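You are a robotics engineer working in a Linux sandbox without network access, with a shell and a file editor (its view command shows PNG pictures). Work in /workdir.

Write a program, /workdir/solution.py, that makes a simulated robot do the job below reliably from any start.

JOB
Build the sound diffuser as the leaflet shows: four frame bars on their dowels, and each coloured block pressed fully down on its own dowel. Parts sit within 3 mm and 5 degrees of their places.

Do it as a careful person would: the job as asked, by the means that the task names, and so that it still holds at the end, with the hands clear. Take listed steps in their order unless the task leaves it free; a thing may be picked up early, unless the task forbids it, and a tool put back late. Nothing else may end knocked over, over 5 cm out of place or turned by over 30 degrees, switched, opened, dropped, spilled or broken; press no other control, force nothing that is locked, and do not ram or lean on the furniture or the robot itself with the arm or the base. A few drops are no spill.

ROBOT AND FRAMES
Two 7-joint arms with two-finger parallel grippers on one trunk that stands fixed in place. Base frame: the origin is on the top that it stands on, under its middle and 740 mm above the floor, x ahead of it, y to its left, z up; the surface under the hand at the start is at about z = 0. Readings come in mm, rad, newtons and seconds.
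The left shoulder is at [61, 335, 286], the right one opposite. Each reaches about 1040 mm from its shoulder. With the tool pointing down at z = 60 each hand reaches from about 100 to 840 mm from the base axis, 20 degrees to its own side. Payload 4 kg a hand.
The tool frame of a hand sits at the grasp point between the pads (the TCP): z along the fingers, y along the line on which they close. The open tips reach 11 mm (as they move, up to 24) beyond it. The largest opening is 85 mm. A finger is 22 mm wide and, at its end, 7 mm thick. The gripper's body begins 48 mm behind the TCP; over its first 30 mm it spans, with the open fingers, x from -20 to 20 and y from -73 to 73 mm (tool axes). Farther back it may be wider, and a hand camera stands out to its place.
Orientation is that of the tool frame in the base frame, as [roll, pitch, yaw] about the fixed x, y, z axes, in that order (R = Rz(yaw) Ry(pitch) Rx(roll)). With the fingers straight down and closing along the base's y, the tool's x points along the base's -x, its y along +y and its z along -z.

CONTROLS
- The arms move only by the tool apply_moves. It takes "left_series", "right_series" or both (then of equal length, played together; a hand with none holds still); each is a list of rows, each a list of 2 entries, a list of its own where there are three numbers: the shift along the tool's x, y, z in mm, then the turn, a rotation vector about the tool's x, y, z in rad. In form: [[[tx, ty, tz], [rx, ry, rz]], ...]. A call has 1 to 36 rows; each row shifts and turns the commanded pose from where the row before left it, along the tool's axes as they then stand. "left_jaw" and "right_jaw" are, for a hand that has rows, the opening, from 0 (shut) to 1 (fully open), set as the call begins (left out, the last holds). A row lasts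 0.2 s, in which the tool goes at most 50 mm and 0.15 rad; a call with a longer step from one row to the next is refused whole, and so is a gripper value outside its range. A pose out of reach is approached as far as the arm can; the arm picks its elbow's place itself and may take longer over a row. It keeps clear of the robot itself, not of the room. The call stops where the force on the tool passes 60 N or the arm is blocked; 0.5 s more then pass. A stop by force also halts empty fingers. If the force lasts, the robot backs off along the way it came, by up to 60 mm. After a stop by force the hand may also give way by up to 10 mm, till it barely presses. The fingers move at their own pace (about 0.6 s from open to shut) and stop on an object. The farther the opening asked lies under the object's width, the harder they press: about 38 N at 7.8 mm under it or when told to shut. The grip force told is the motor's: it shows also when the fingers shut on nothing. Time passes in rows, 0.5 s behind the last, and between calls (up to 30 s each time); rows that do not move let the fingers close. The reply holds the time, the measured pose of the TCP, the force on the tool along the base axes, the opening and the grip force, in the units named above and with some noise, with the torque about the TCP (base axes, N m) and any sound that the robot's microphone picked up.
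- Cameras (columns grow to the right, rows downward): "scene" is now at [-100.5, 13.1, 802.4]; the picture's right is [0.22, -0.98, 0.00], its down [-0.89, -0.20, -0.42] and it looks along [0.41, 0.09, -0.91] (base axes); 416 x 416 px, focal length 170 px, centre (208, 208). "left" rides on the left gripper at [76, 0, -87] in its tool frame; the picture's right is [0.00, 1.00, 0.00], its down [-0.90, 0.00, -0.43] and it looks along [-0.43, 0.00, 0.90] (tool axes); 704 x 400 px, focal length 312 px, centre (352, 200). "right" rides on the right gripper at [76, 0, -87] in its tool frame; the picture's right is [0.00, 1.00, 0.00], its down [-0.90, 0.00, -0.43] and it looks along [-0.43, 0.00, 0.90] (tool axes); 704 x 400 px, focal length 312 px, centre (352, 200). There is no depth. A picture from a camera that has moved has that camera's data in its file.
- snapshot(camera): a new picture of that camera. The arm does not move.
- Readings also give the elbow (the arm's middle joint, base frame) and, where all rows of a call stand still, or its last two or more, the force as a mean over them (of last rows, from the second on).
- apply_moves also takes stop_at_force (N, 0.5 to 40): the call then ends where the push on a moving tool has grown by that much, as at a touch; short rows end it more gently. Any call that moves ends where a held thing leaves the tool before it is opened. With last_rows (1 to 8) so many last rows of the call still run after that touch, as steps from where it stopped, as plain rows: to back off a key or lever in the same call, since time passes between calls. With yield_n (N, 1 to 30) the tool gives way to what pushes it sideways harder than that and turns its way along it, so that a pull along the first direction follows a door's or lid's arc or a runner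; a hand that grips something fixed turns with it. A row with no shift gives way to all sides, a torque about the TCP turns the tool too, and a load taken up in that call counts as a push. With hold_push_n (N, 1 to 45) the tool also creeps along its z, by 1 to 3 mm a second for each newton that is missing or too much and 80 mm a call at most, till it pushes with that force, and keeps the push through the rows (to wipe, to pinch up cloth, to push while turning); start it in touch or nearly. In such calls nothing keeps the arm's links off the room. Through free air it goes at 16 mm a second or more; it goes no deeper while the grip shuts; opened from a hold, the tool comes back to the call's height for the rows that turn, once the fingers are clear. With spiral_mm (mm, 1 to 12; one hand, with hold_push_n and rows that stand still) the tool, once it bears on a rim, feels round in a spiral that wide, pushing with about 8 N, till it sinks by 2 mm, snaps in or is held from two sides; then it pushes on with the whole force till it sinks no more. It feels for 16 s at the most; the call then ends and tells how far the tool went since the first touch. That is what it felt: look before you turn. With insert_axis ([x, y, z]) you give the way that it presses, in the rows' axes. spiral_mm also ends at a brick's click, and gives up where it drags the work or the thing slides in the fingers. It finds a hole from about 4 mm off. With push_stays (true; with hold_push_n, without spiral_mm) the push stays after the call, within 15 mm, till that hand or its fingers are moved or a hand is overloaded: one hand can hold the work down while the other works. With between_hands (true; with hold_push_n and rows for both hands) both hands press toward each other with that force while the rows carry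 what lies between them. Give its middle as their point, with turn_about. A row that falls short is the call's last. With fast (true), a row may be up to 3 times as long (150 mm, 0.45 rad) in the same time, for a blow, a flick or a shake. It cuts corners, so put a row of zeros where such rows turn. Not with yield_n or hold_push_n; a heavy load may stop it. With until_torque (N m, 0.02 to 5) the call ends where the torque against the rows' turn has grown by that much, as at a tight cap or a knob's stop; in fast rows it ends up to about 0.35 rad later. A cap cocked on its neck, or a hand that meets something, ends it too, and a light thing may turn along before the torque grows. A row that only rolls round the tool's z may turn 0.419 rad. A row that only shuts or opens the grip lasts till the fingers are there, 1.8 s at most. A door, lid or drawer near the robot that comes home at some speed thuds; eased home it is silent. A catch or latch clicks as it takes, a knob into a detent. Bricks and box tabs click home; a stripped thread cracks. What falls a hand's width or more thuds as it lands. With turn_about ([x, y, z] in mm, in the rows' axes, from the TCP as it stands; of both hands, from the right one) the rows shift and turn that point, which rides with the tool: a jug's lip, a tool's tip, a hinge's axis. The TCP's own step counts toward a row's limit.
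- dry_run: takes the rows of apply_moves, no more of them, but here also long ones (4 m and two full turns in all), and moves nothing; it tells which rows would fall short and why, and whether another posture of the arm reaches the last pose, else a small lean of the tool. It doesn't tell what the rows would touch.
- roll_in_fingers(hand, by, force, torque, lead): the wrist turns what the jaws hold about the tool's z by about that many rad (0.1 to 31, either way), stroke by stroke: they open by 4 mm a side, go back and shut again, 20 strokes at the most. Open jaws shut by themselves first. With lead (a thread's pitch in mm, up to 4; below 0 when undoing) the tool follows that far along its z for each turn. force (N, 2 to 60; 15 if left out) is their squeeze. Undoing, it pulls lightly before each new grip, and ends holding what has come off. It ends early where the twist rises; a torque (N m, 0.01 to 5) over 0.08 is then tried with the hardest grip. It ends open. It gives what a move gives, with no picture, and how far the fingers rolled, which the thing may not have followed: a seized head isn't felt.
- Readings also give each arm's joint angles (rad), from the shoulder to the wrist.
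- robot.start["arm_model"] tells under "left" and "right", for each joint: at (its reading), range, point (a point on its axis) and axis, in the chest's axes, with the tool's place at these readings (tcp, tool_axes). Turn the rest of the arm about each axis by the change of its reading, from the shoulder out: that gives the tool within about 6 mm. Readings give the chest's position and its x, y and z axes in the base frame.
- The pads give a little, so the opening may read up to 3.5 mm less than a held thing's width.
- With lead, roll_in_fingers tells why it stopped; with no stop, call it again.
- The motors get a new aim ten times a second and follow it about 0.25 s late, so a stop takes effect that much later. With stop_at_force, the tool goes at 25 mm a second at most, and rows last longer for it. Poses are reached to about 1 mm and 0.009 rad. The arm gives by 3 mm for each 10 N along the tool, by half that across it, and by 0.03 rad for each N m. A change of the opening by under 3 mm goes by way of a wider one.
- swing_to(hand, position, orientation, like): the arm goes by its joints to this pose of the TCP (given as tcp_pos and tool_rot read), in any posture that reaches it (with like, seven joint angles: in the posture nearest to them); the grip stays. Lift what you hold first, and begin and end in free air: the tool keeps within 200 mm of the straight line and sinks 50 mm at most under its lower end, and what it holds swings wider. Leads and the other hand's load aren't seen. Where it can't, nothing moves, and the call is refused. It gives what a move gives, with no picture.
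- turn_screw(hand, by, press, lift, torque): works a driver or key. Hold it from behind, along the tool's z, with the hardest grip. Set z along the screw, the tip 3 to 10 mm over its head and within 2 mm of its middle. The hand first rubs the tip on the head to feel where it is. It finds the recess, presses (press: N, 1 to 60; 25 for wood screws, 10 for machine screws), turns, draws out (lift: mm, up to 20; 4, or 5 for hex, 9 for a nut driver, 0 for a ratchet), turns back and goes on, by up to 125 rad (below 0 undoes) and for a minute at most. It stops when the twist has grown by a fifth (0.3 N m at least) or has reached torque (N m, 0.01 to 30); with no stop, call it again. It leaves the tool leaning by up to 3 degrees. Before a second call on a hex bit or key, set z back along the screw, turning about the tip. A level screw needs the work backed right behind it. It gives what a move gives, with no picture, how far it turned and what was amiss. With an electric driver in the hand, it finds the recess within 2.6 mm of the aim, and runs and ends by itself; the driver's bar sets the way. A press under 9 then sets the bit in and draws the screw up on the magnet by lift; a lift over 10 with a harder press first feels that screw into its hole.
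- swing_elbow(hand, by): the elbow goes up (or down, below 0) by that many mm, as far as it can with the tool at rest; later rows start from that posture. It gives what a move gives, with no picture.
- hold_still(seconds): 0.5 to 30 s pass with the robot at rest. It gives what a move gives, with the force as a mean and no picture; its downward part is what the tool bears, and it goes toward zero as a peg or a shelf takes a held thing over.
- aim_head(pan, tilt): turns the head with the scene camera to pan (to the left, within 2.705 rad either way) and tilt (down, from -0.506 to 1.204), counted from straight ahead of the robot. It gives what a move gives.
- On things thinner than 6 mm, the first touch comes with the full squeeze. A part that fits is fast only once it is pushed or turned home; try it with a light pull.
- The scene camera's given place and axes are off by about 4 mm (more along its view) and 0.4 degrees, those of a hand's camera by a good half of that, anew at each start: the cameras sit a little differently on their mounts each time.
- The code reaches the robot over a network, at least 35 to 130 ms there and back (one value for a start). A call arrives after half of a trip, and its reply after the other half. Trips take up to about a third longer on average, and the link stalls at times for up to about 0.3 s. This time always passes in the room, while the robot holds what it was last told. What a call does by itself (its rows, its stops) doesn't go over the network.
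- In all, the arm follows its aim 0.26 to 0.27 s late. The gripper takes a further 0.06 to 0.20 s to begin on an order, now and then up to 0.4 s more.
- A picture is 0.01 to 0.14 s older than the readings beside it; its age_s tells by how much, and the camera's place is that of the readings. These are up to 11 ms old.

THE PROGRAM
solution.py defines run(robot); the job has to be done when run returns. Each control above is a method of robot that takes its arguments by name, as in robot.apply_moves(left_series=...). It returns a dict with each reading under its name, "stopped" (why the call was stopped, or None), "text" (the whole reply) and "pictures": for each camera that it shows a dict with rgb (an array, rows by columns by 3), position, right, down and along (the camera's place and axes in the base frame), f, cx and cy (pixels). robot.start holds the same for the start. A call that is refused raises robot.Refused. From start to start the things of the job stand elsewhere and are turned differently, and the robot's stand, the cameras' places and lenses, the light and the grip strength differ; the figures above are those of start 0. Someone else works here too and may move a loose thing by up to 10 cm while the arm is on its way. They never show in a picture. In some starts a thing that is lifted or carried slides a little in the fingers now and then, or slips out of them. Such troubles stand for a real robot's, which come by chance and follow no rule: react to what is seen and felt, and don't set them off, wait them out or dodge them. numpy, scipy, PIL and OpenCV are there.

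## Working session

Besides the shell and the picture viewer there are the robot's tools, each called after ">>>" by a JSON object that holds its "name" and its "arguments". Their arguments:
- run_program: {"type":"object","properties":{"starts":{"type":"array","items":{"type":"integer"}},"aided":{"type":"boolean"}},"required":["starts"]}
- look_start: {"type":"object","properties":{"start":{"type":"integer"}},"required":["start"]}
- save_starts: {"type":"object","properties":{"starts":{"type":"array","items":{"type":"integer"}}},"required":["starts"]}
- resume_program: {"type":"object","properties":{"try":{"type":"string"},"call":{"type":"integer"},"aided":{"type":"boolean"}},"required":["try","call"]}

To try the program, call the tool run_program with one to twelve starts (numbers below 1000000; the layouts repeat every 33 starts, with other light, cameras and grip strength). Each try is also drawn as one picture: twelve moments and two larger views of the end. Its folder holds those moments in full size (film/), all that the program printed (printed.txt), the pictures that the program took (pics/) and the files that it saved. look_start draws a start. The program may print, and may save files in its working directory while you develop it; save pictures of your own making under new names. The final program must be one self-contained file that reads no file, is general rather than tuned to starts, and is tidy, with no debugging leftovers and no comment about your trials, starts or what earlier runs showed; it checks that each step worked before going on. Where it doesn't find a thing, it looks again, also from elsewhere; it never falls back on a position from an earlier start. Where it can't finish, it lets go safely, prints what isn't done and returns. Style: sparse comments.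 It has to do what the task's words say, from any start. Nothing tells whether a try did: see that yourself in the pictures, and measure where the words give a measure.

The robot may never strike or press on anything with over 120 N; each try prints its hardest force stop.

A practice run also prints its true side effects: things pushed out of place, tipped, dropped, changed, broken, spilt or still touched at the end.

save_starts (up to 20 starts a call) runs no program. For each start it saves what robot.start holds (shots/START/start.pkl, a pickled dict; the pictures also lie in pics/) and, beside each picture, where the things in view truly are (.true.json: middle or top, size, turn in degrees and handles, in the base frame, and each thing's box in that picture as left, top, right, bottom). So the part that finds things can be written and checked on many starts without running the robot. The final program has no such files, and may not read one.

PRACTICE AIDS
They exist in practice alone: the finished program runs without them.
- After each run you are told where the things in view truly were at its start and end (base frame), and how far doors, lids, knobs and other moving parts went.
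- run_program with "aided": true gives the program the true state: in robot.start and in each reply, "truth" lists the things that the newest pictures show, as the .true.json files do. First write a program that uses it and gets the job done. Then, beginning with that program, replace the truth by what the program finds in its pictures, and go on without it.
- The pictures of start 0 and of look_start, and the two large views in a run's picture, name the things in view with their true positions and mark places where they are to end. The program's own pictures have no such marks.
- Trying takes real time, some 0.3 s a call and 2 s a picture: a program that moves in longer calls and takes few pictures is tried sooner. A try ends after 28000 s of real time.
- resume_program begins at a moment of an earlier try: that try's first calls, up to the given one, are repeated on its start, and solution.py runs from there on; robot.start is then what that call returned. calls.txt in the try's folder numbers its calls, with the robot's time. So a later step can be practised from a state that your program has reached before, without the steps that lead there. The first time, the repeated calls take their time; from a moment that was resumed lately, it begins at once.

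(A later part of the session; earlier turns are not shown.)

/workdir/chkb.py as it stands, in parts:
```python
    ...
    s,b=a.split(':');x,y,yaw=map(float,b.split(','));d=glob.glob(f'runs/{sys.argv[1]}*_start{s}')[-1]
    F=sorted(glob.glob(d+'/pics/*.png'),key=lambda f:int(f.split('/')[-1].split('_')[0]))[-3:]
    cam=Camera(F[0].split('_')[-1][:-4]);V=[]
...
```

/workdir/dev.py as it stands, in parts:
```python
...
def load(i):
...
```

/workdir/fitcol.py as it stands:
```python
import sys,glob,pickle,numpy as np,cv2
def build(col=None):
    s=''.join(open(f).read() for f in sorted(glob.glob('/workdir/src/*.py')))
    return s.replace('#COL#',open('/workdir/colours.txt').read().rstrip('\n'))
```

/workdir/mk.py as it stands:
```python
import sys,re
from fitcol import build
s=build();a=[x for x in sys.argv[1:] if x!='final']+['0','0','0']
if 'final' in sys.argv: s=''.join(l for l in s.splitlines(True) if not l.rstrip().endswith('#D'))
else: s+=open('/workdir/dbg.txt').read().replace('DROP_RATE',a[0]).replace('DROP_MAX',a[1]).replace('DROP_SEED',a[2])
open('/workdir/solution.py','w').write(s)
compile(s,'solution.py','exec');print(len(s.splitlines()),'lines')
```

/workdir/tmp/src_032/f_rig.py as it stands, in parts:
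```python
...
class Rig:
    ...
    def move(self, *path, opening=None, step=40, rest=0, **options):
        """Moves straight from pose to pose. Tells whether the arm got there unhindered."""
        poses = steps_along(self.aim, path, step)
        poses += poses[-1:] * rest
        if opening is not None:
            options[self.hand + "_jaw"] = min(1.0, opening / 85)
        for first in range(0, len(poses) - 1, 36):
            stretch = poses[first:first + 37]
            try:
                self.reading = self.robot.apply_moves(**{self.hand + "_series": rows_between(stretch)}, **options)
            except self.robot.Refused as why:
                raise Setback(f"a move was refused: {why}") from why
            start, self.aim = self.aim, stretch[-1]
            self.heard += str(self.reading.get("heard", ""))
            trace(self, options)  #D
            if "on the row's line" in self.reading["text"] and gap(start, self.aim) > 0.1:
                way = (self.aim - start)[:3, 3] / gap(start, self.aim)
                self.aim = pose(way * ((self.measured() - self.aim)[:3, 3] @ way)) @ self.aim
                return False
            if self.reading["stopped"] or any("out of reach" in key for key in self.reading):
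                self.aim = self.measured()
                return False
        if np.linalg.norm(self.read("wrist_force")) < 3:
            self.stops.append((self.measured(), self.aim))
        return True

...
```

View /workdir/tmp/m.png

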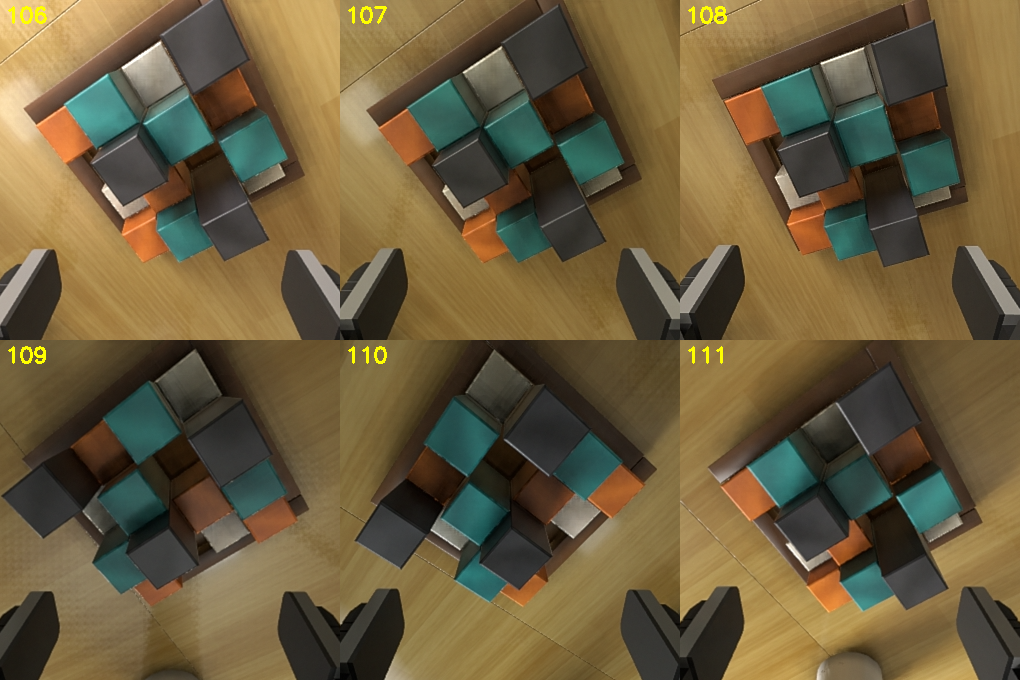

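View /workdir/runs/034_start106/film.png

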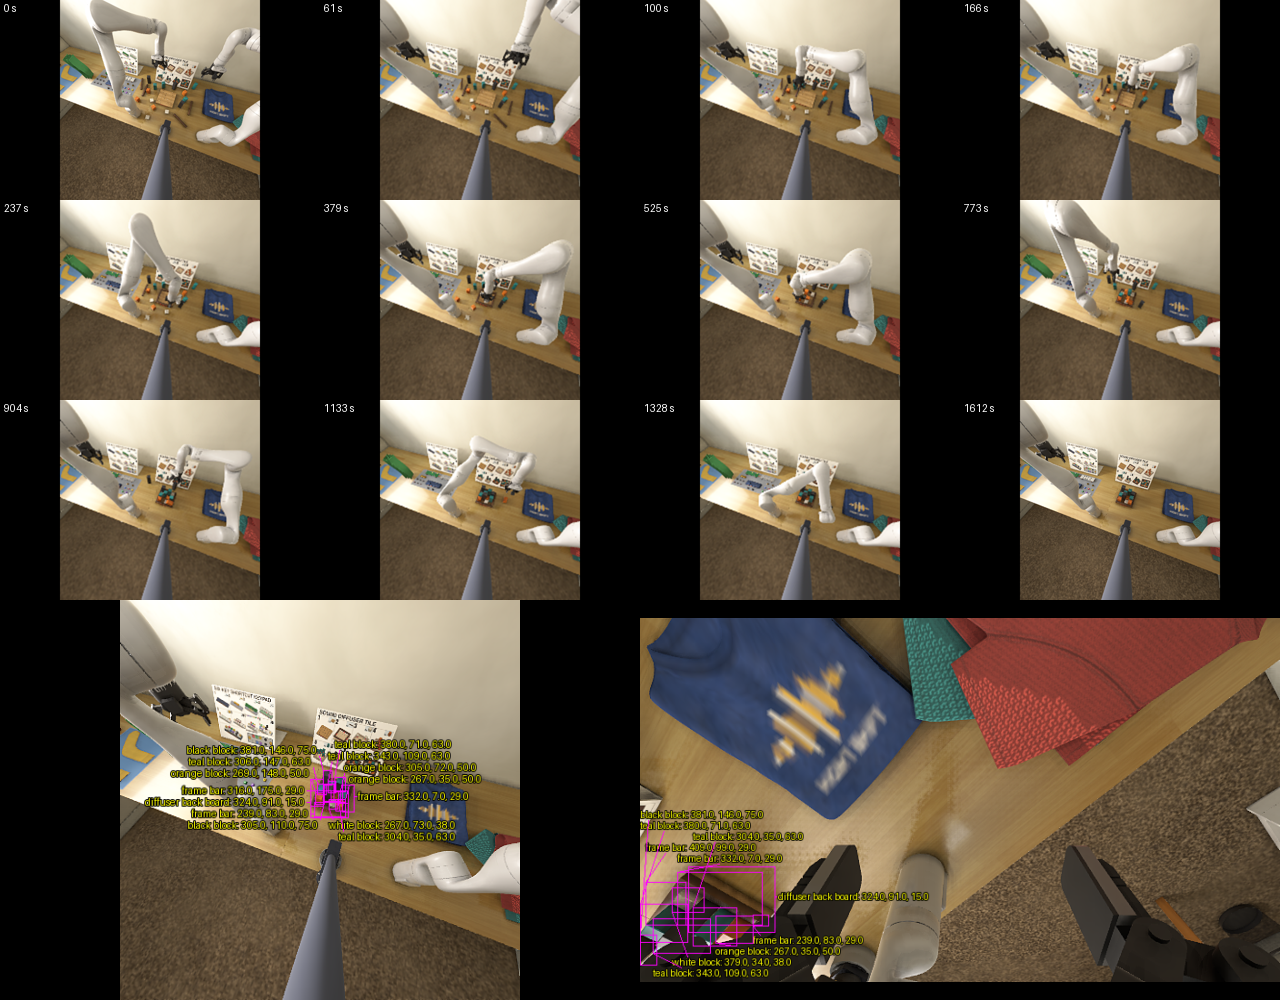

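```bash
cd /workdir && cat > mont.py <<'EOF'
# mont.py RUN SCALE COLS ids...
import sys,glob,cv2,numpy as np
d='runs/'+sys.argv[1];s=float(sys.argv[2]);n=int(sys.argv[3])
F=sorted(glob.glob(d+'/pics/*.png'),key=lambda f:int(f.split('/')[-1].split('_')[0]))
F=[f for f in F if 'scene' not in f]
ims=[]
for i in sys.argv[4:]:
    f=F[int(i)];im=cv2.resize(cv2.imread(f),None,fx=s,fy=s,interpolation=cv2.INTER_AREA);cv2.putText(im,i+':'+f.split('/')[-1][:-4],(3,14),0,.45,(0,255,255),1);ims.append(im)
ims+=[ims[0]*0]*(-len(ims)%n)
cv2.imwrite('tmp/m.png',np.vstack([np.hstack(ims[i:i+n]) for i in range(0,len(ims),n)]))
EOF
python - <<'EOF'
import glob,json
d='/workdir/runs/034_start106'
F=sorted(glob.glob(d+'/pics/*.png'),key=lambda f:int(f.split('/')[-1].split('_')[0]));F=[f for f in F if 'scene' not in f]
T=[l.split() for l in open(d+'/calls.txt') if 'snapshot' in l]
print(len(F),len(T))
off=len(F)-len(T)
for i,f in enumerate(F):
    if i>=92:
        j=json.load(open(f[:-4]+'.json'));print(i,T[i-off][0],T[i-off][1],f.split('_')[-1][0],[round(x) for x in j['position']],end=' | ')
EOF
```

```text
184 182
92 484 815.1 r [546, -263, 211] | 93 490 829.7 r [307, 124, 302] | 94 492 832.2 r [307, 124, 262] | 95 512 866.0 r [212, -54, 253] | 96 514 867.0 r [214, -52, 230] | 97 520 879.6 r [459, 143, 328] | 98 522 881.3 r [458, 144, 312] | 99 536 902.6 r [423, 84, 270] | 100 538 903.8 r [423, 82, 230] | 101 544 916.8 r [419, 32, 344] | 102 546 918.5 r [421, 31, 310] | 103 561 947.3 l [449, 429, 269] | 104 563 948.3 l [451, 428, 243] | 105 569 960.3 l [379, 109, 357] | 106 571 962.1 l [377, 109, 323] | 107 583 983.0 l [262, 42, 313] | 108 585 987.3 l [376, 40, 314] | 109 587 991.7 l [364, 153, 314] | 110 589 994.0 l [329, 167, 314] | 111 591 997.2 l [396, 100, 314] | 112 593 1001.6 l [319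, 16, 314] | 113 595 1004.9 l [260, 44, 374] | 114 597 1009.3 l [374, 41, 373] | 115 599 1013.7 l [362, 155, 375] | 116 602 1023.2 l [329, -28, 267] | 117 604 1024.5 l [330, -28, 193] | 118 611 1039.0 l [252, -113, 277] | 119 616 1047.6 l [252, -114, 271] | 120 619 1065.0 l [326, -121, 299] | 121 621 1066.7 l [326, -118, 190] | 122 624 1072.7 l [253, -134, 376] | 123 626 1077.1 l [361, -168, 377] | 124 628 1081.5 l [381, -56, 377] | 125 630 1087.7 l [336, -278, 267] | 126 633 1092.7 l [310, -142, 269] | 127 635 1094.1 l [310, -141, 162] | 128 641 1104.5 l [294, -114, 277] | 129 646 1114.4 l [292, -112, 268] | 130 649 1136.8 l [375, -111, 299] | 131 651 1138.2 l [374, -112, 190] | 132 657 1149.8 l [242, -113, 198] | 133 662 1161.1 l [242, -113, 182] | 134 664 1164.5 l [282, -147, 376] | 135 666 1168.9 l [395, -178, 375] | 136 668 1173.2 l [410, -64, 376] | 137 671 1179.3 l [365, -172, 280] | 138 673 1181.5 l [367, -172, 203] | 139 681 1196.2 l [267, -101, 376] | 140 683 1200.5 l [377, -129, 376] | 141 685 1205.0 l [390, -15, 376] | 142 687 1211.5 l [414, -260, 268] | 143 690 1217.2 l [395, -126, 271] | 144 692 1218.6 l [396, -124, 163] | 145 698 1229.0 l [405, -115, 275] | 146 703 1238.6 l [408, -115, 270] | 147 706 1267.8 l [203, -116, 188] | 148 708 1270.0 l [202, -115, 81] | 149 715 1282.0 l [250, -145, 377] | 150 717 1286.5 l [356, -182, 376] | 151 719 1290.8 l [379, -70, 376] | 152 721 1298.9 l [120, -94, 268] | 153 724 1323.7 l [206, -118, 190] | 154 726 1325.1 l [204, -118, 82] | 155 732 1336.9 l [368, -161, 315] | 156 737 1346.1 l [367, -162, 299] | 157 740 1350.8 l [309, -216, 282] | 158 742 1352.8 l [310, -219, 204] | 159 750 1369.2 l [240, -92, 376] | 160 752 1373.6 l [350, -124, 377] | 161 754 1378.0 l [366, -12, 377] | 162 756 1382.4 l [447, -247, 267] | 163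 759 1387.7 l [382, -134, 270] | 164 761 1389.1 l [383, -135, 161] | 165 767 1399.5 l [462, -116, 275] | 166 772 1409.4 l [465, -115, 269] | 167 775 1434.2 l [379, -116, 299] | 168 777 1436.4 l [378, -113, 190] | 169 785 1452.1 l [298, -150, 378] | 170 787 1456.5 l [408, -179, 377] | 171 789 1461.0 l [422, -67, 377] | 172 791 1469.3 l [105, 29, 268] | 173 797 1519.3 r [378, -120, 192] | 174 799 1520.9 r [377, -120, 86] | 175 805 1535.6 r [346, 282, 317] | 176 810 1545.9 r [344, 285, 301] | 177 813 1551.7 r [372, 341, 282] | 178 815 1552.9 r [372, 337, 209] | 179 821 1562.4 r [327, 36, 322] | 180 823 1564.8 r [329, 36, 290] | 181 839 1594.6 r [256, 122, 319] | 182 841 1599.0 r [366, 156, 319] | 183 843 1603.4 r [383, 42, 318] | 
```

```bash
cd /workdir && python mont.py 034_start106 0.42 4 107 108 109 111 113 116 117 118 119 121 122 127 128 131 133 138 139 144 148 149 158 168 174 180
```

```text
(no output)
```

View /workdir/tmp/m.png

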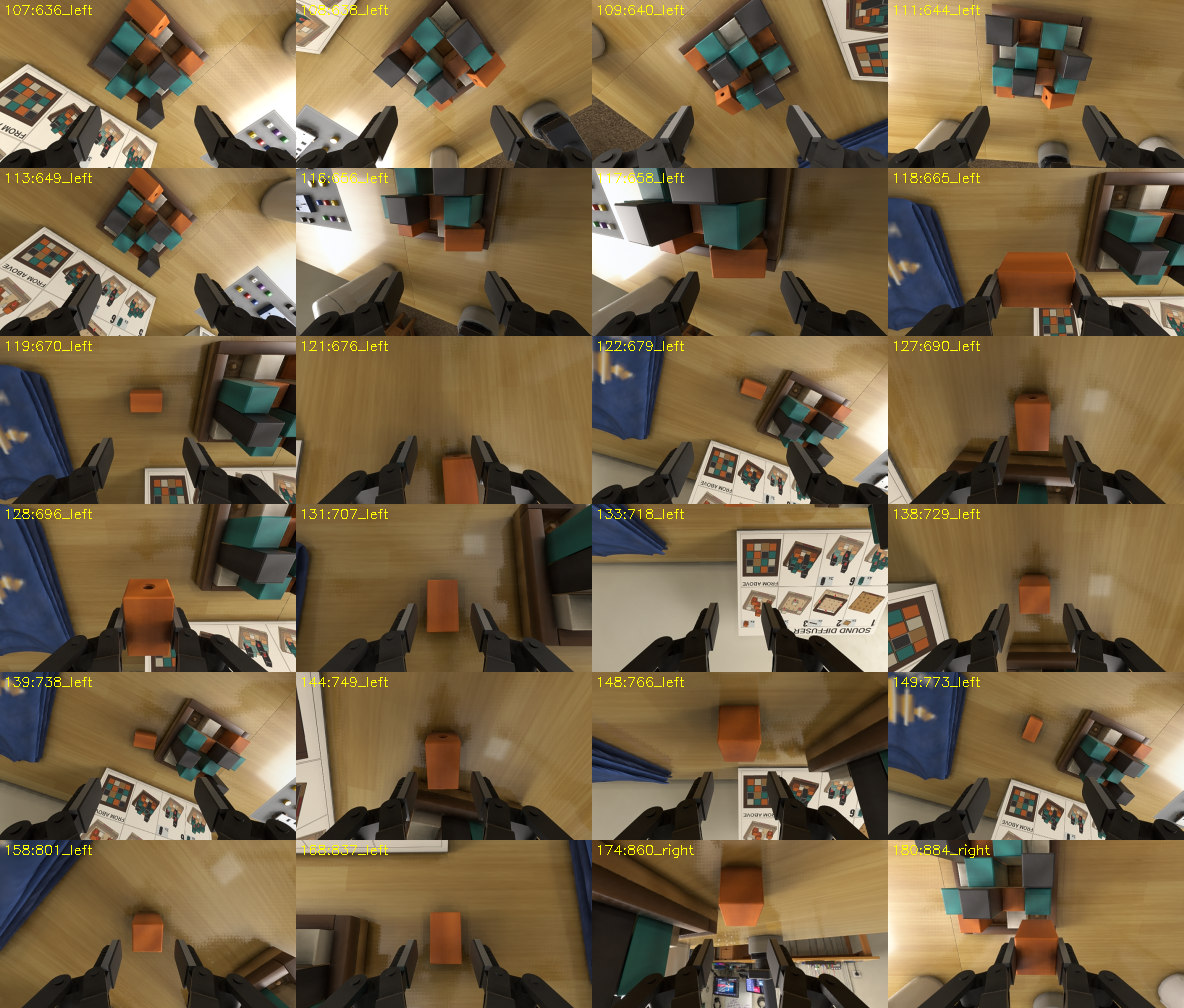

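```bash
cd /workdir && python - <<'EOF'
import glob,json
d='/workdir/runs/034_start106'
F=sorted(glob.glob(d+'/pics/*.png'),key=lambda f:int(f.split('/')[-1].split('_')[0]));F=[f for f in F if 'scene' not in f]
T=[l.split() for l in open(d+'/calls.txt') if 'snapshot' in l]
off=len(F)-len(T)
for i,f in enumerate(F):
    if 44<=i<80:
        j=json.load(open(f[:-4]+'.json'));print(i,T[i-off][0],T[i-off][1],f.split('_')[-1][0],[round(x) for x in j['position']],end=' | ')
EOF
python mont.py 034_start106 0.42 4 $(seq 52 75)
```

```text
44 207 360.5 r [194, 309, 159] | 45 213 372.4 r [352, 74, 257] | 46 215 374.9 r [352, 76, 175] | 47 229 395.1 r [-50, 184, 228] | 48 231 396.3 r [-48, 186, 151] | 49 237 408.6 r [380, 138, 249] | 50 239 411.6 r [379, 138, 167] | 51 251 428.2 r [385, -43, 251] | 52 253 429.6 r [386, -42, 179] | 53 259 442.1 r [458, 109, 274] | 54 261 444.0 r [456, 111, 208] | 55 279 472.5 r [101, 218, 253] | 56 281 473.8 r [103, 218, 180] | 57 287 486.4 r [381, 72, 279] | 58 289 488.2 r [379, 74, 214] | 59 301 505.3 r [326, 371, 264] | 60 303 506.6 r [328, 372, 192] | 61 309 518.2 r [328, 146, 290] | 62 311 520.9 r [325, 148, 207] | 63 324 538.4 r [206, 440, 266] | 64 326 539.7 r [210, 439, 194] | 65 333 552.1 r [168, 275, 379] | 66 335 556.5 r [266, 334, 379] | 67 337 560.8 r [311, 230, 379] | 68 339 569.2 r [119, 142, 253] | 69 345 589.3 l [150, 178, 171] | 70 347 590.7 l [148, 176, 82] | 71 353 604.7 l [218, -200, 310] | 72 358 616.9 l [204, -202, 281] | 73 361 624.3 l [145, -205, 240] | 74 363 626.3 l [147, -204, 168] | 75 369 637.8 l [264, -54, 265] | 76 371 640.3 l [263, -53, 251] | 77 392 680.2 l [262, -52, 252] | 78 410 706.5 l [263, -56, 240] | 79 413 710.5 l [503, 106, 251] | 
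```

View /workdir/tmp/m.png

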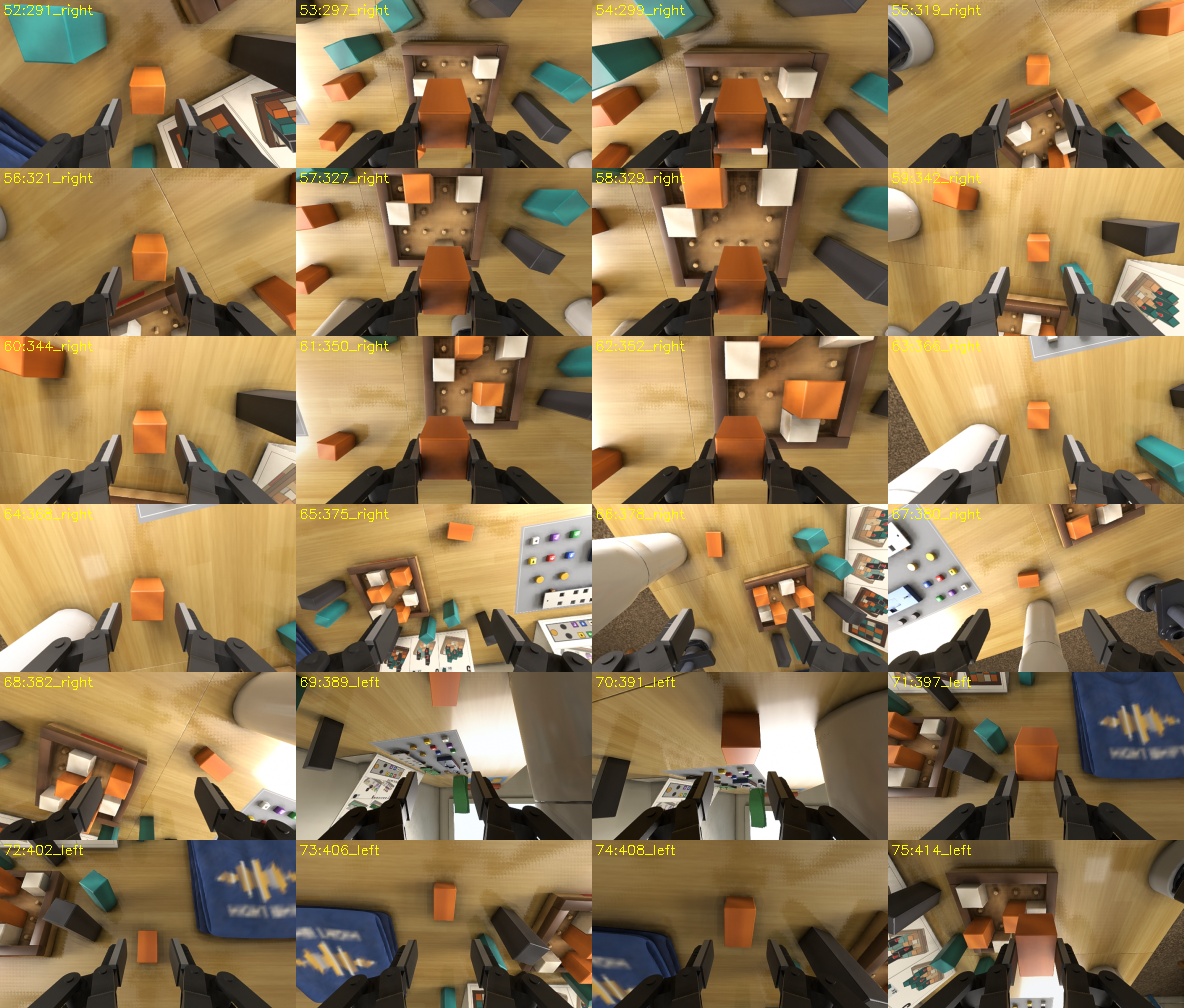

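```bash
cd /workdir && python mont.py 034_start106 0.55 3 68 71 72 74 75 76 77 78 81 82 85 86; sed -n '369,413p' runs/034_start106/calls.txt | tr '\n' ';' | sed 's/apply_moves/m/g; s/ s / /g'
```

```text
369 637.8 snapshot;370 640.2 m;371 640.3 snapshot;372 642.9 m;373 643.8 m;374 644.8 m;375 647.4 m;376 648.6 m;377 650.5 m;378 652.5 m;379 654.8 m;380 657.0 m;381 659.3 m;382 661.5 m;383 663.7 m;384 666.0 m;385 668.2 m;386 670.5 m;387 672.7 m;388 675.0 m;389 677.2 m;390 679.2 m;391 680.1 m;392 680.2 snapshot;393 683.0 m;394 683.8 m;395 684.7 m;396 687.5 m;397 688.7 m;398 690.4 m;399 692.4 m;400 694.6 m;401 696.9 m;402 697.7 m;403 698.8 m;404 699.6 m;405 700.6 m;406 701.7 m;407 702.7 m;408 705.0 m;409 706.4 m;410 706.5 snapshot;411 707.0 dry_run;412 710.3 m;413 710.5 snapshot;
```

View /workdir/tmp/m.png

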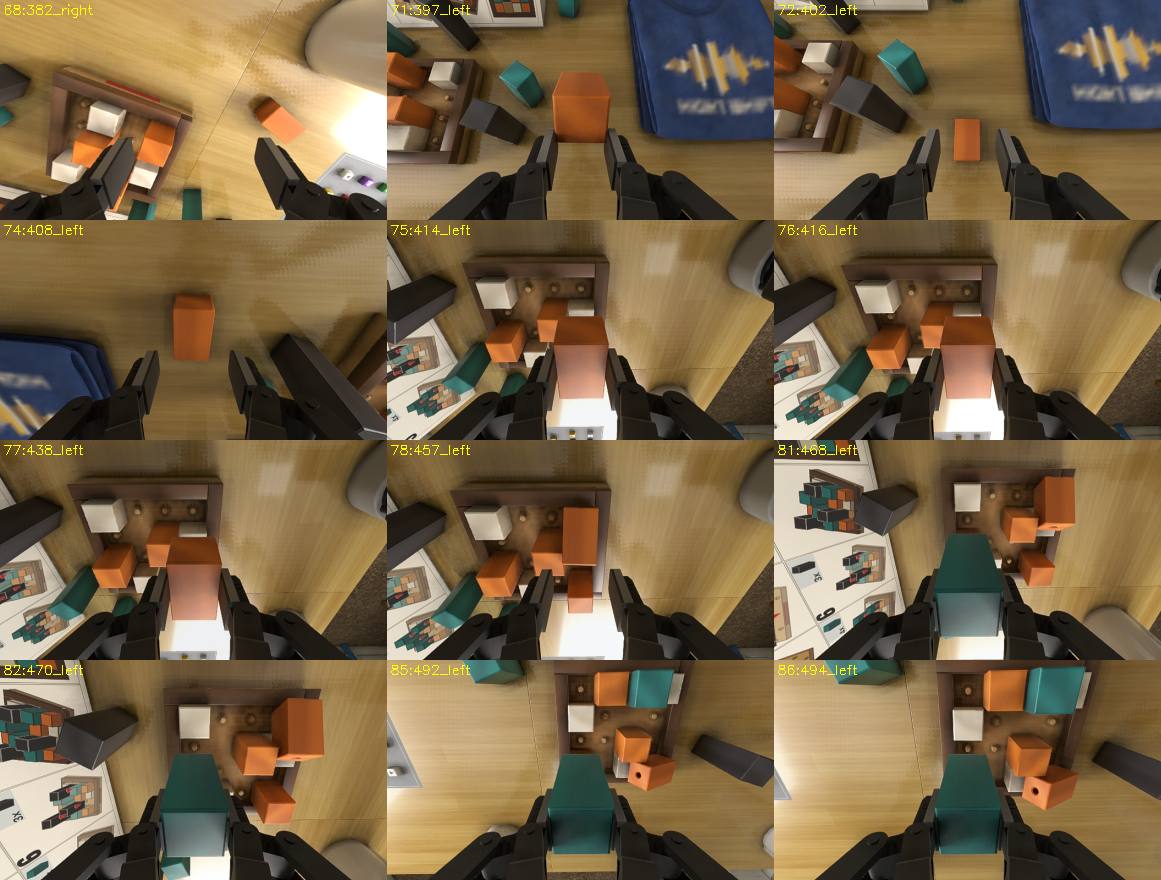

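```bash
cd /workdir && cp solution.py tmp/final_034.py && cp -r src tmp/src_034 && python mk.py
```

```text
1974 lines
```

>>> {"name": "run_program", "arguments": {"starts": [106]}}

```text
start 106: the program ran to its end; ended at 1042 s after 597 calls; force stops 0; side effects: none; picture: runs/035_start106/film.png
truly, at the start (base frame, mm): diffuser back board middle [325.0, 90.0, 15.0], turned -90.0 degrees; frame bar middle [347.0, 362.0, 9.0], turned -177.0 degrees; frame bar middle [135.0, -111.0, 9.0], turned 60.0 degrees; frame bar middle [419.0, 438.0, 9.0], turned 20.0 degrees; frame bar middle [300.0, -183.0, 9.0], turned -3.0 degrees; white block middle [240.0, 229.0, 18.0], turned -153.0 degrees; white block middle [170.0, 36.0, 18.0], turned 102.0 degrees; white block middle [53.0, 200.0, 18.0], turned 8.0 degrees; orange block middle [167.0, 179.0, 30.0], turned 148.0 degrees; orange block middle [196.0, 379.0, 30.0], turned 168.0 degrees; orange block middle [447.0, -86.0, 30.0], turned 145.0 degrees; orange block middle [336.0, 310.0, 30.0], turned -173.0 degrees; teal block middle [354.0, -105.0, 43.0], turned 143.0 degrees; teal block middle [412.0, 256.0, 43.0], turned -160.0 degrees; teal block middle [571.0, -178.0, 43.0], turned -19.0 degrees; teal block middle [466.0, 171.0, 43.0], turned -59.0 degrees
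truly, at the end (base frame, mm): diffuser back board middle [325.0, 92.0, 15.0], turned -90.0 degrees; frame bar middle [335.0, 8.0, 29.0], turned 0.0 degrees; frame bar middle [241.0, 82.0, 29.0], turned 90.0 degrees; frame bar middle [315.0, 177.0, 29.0], turned 0.0 degrees; frame bar middle [409.0, 102.0, 29.0], turned -90.0 degrees; white block middle [269.0, 73.0, 38.0], turned 91.0 degrees; white block middle [344.0, 148.0, 38.0], turned 90.0 degrees; white block middle [382.0, 36.0, 38.0], turned -89.0 degrees; orange block middle [306.0, 73.0, 50.0], turned 1.0 degrees; orange block middle [269.0, 35.0, 50.0], turned -180.0 degrees; orange block middle [381.0, 111.0, 50.0], turned 0.0 degrees; orange block middle [269.0, 148.0, 50.0], turned 90.0 degrees; teal block middle [381.0, 74.0, 63.0], turned 91.0 degrees; teal block middle [344.0, 111.0, 63.0], turned 91.0 degrees; teal block middle [307.0, 36.0, 63.0], turned -180.0 degrees; teal block middle [306.0, 148.0, 63.0], turned -179.0 degrees
Looking again: the bar part is not where it was
Looking again: the bar part has slid too far in the fingers
Looking again: the teal part has slid too far in the fingers
All parts are fitted.
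```

```bash
cd /workdir; md5sum solution.py tmp/final_034.py; for r in '326,333' '673,681' '692,703' '708,715' '726,737' '742,750' '777,785' '799,810'; do sed -n "${r}p" runs/034_start106/calls.txt | tr '\n' ';' | sed 's/apply_moves/m/g; s/ s / /g'; echo; done; grep -E "^      mv" runs/035_start106/log.txt | awk '{for(i=1;i<=NF;i++) if($i=="w") print $(i+1)}' | awk '$1>30&&$1<39{printf "%.0f\n",$1*2}' | sort -n | uniq -c | awk '{printf "%s:%s ",$2/2,$1}'
```

```text
daccb10e447cf9b0f522fde8399f7572  solution.py
bc01ef1844a485613ff0b61b3d077392  tmp/final_034.py
326 539.7 snapshot;327 540.6 m;328 542.7 m;329 544.6 m;330 546.4 m;331 548.1 m;332 552.0 m;333 552.1 snapshot;
673 1181.5 snapshot;674 1182.3 m;675 1184.3 m;676 1186.3 m;677 1188.9 m;678 1191.0 m;679 1192.8 m;680 1196.0 m;681 1196.2 snapshot;
692 1218.6 snapshot;693 1219.5 m;694 1221.6 m;695 1223.5 m;696 1225.5 m;697 1228.9 m;698 1229.0 snapshot;699 1231.0 m;700 1234.2 m;701 1235.8 m;702 1238.5 m;703 1238.6 snapshot;
708 1270.0 snapshot;709 1270.8 m;710 1272.8 m;711 1274.7 m;712 1277.2 m;713 1278.8 m;714 1281.8 m;715 1282.0 snapshot;
726 1325.1 snapshot;727 1326.0 m;728 1328.1 m;729 1330.0 m;730 1332.6 m;731 1336.8 m;732 1336.9 snapshot;733 1339.6 m;734 1342.5 m;735 1344.2 m;736 1346.0 m;737 1346.1 snapshot;
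742 1352.8 snapshot;743 1353.7 m;744 1355.8 m;745 1357.6 m;746 1360.2 m;747 1363.4 m;748 1365.8 m;749 1369.1 m;750 1369.2 snapshot;
777 1436.4 snapshot;778 1437.3 m;779 1439.4 m;780 1441.0 m;781 1443.7 m;782 1447.1 m;783 1448.8 m;784 1452.0 m;785 1452.1 snapshot;
799 1520.9 snapshot;800 1521.8 m;801 1524.0 m;802 1525.8 m;803 1527.7 m;804 1535.5 m;805 1535.6 snapshot;806 1538.7 m;807 1542.1 m;808 1543.8 m;809 1545.8 m;810 1545.9 snapshot;
34:8 34.5:15 36:169 36.5:18 
```

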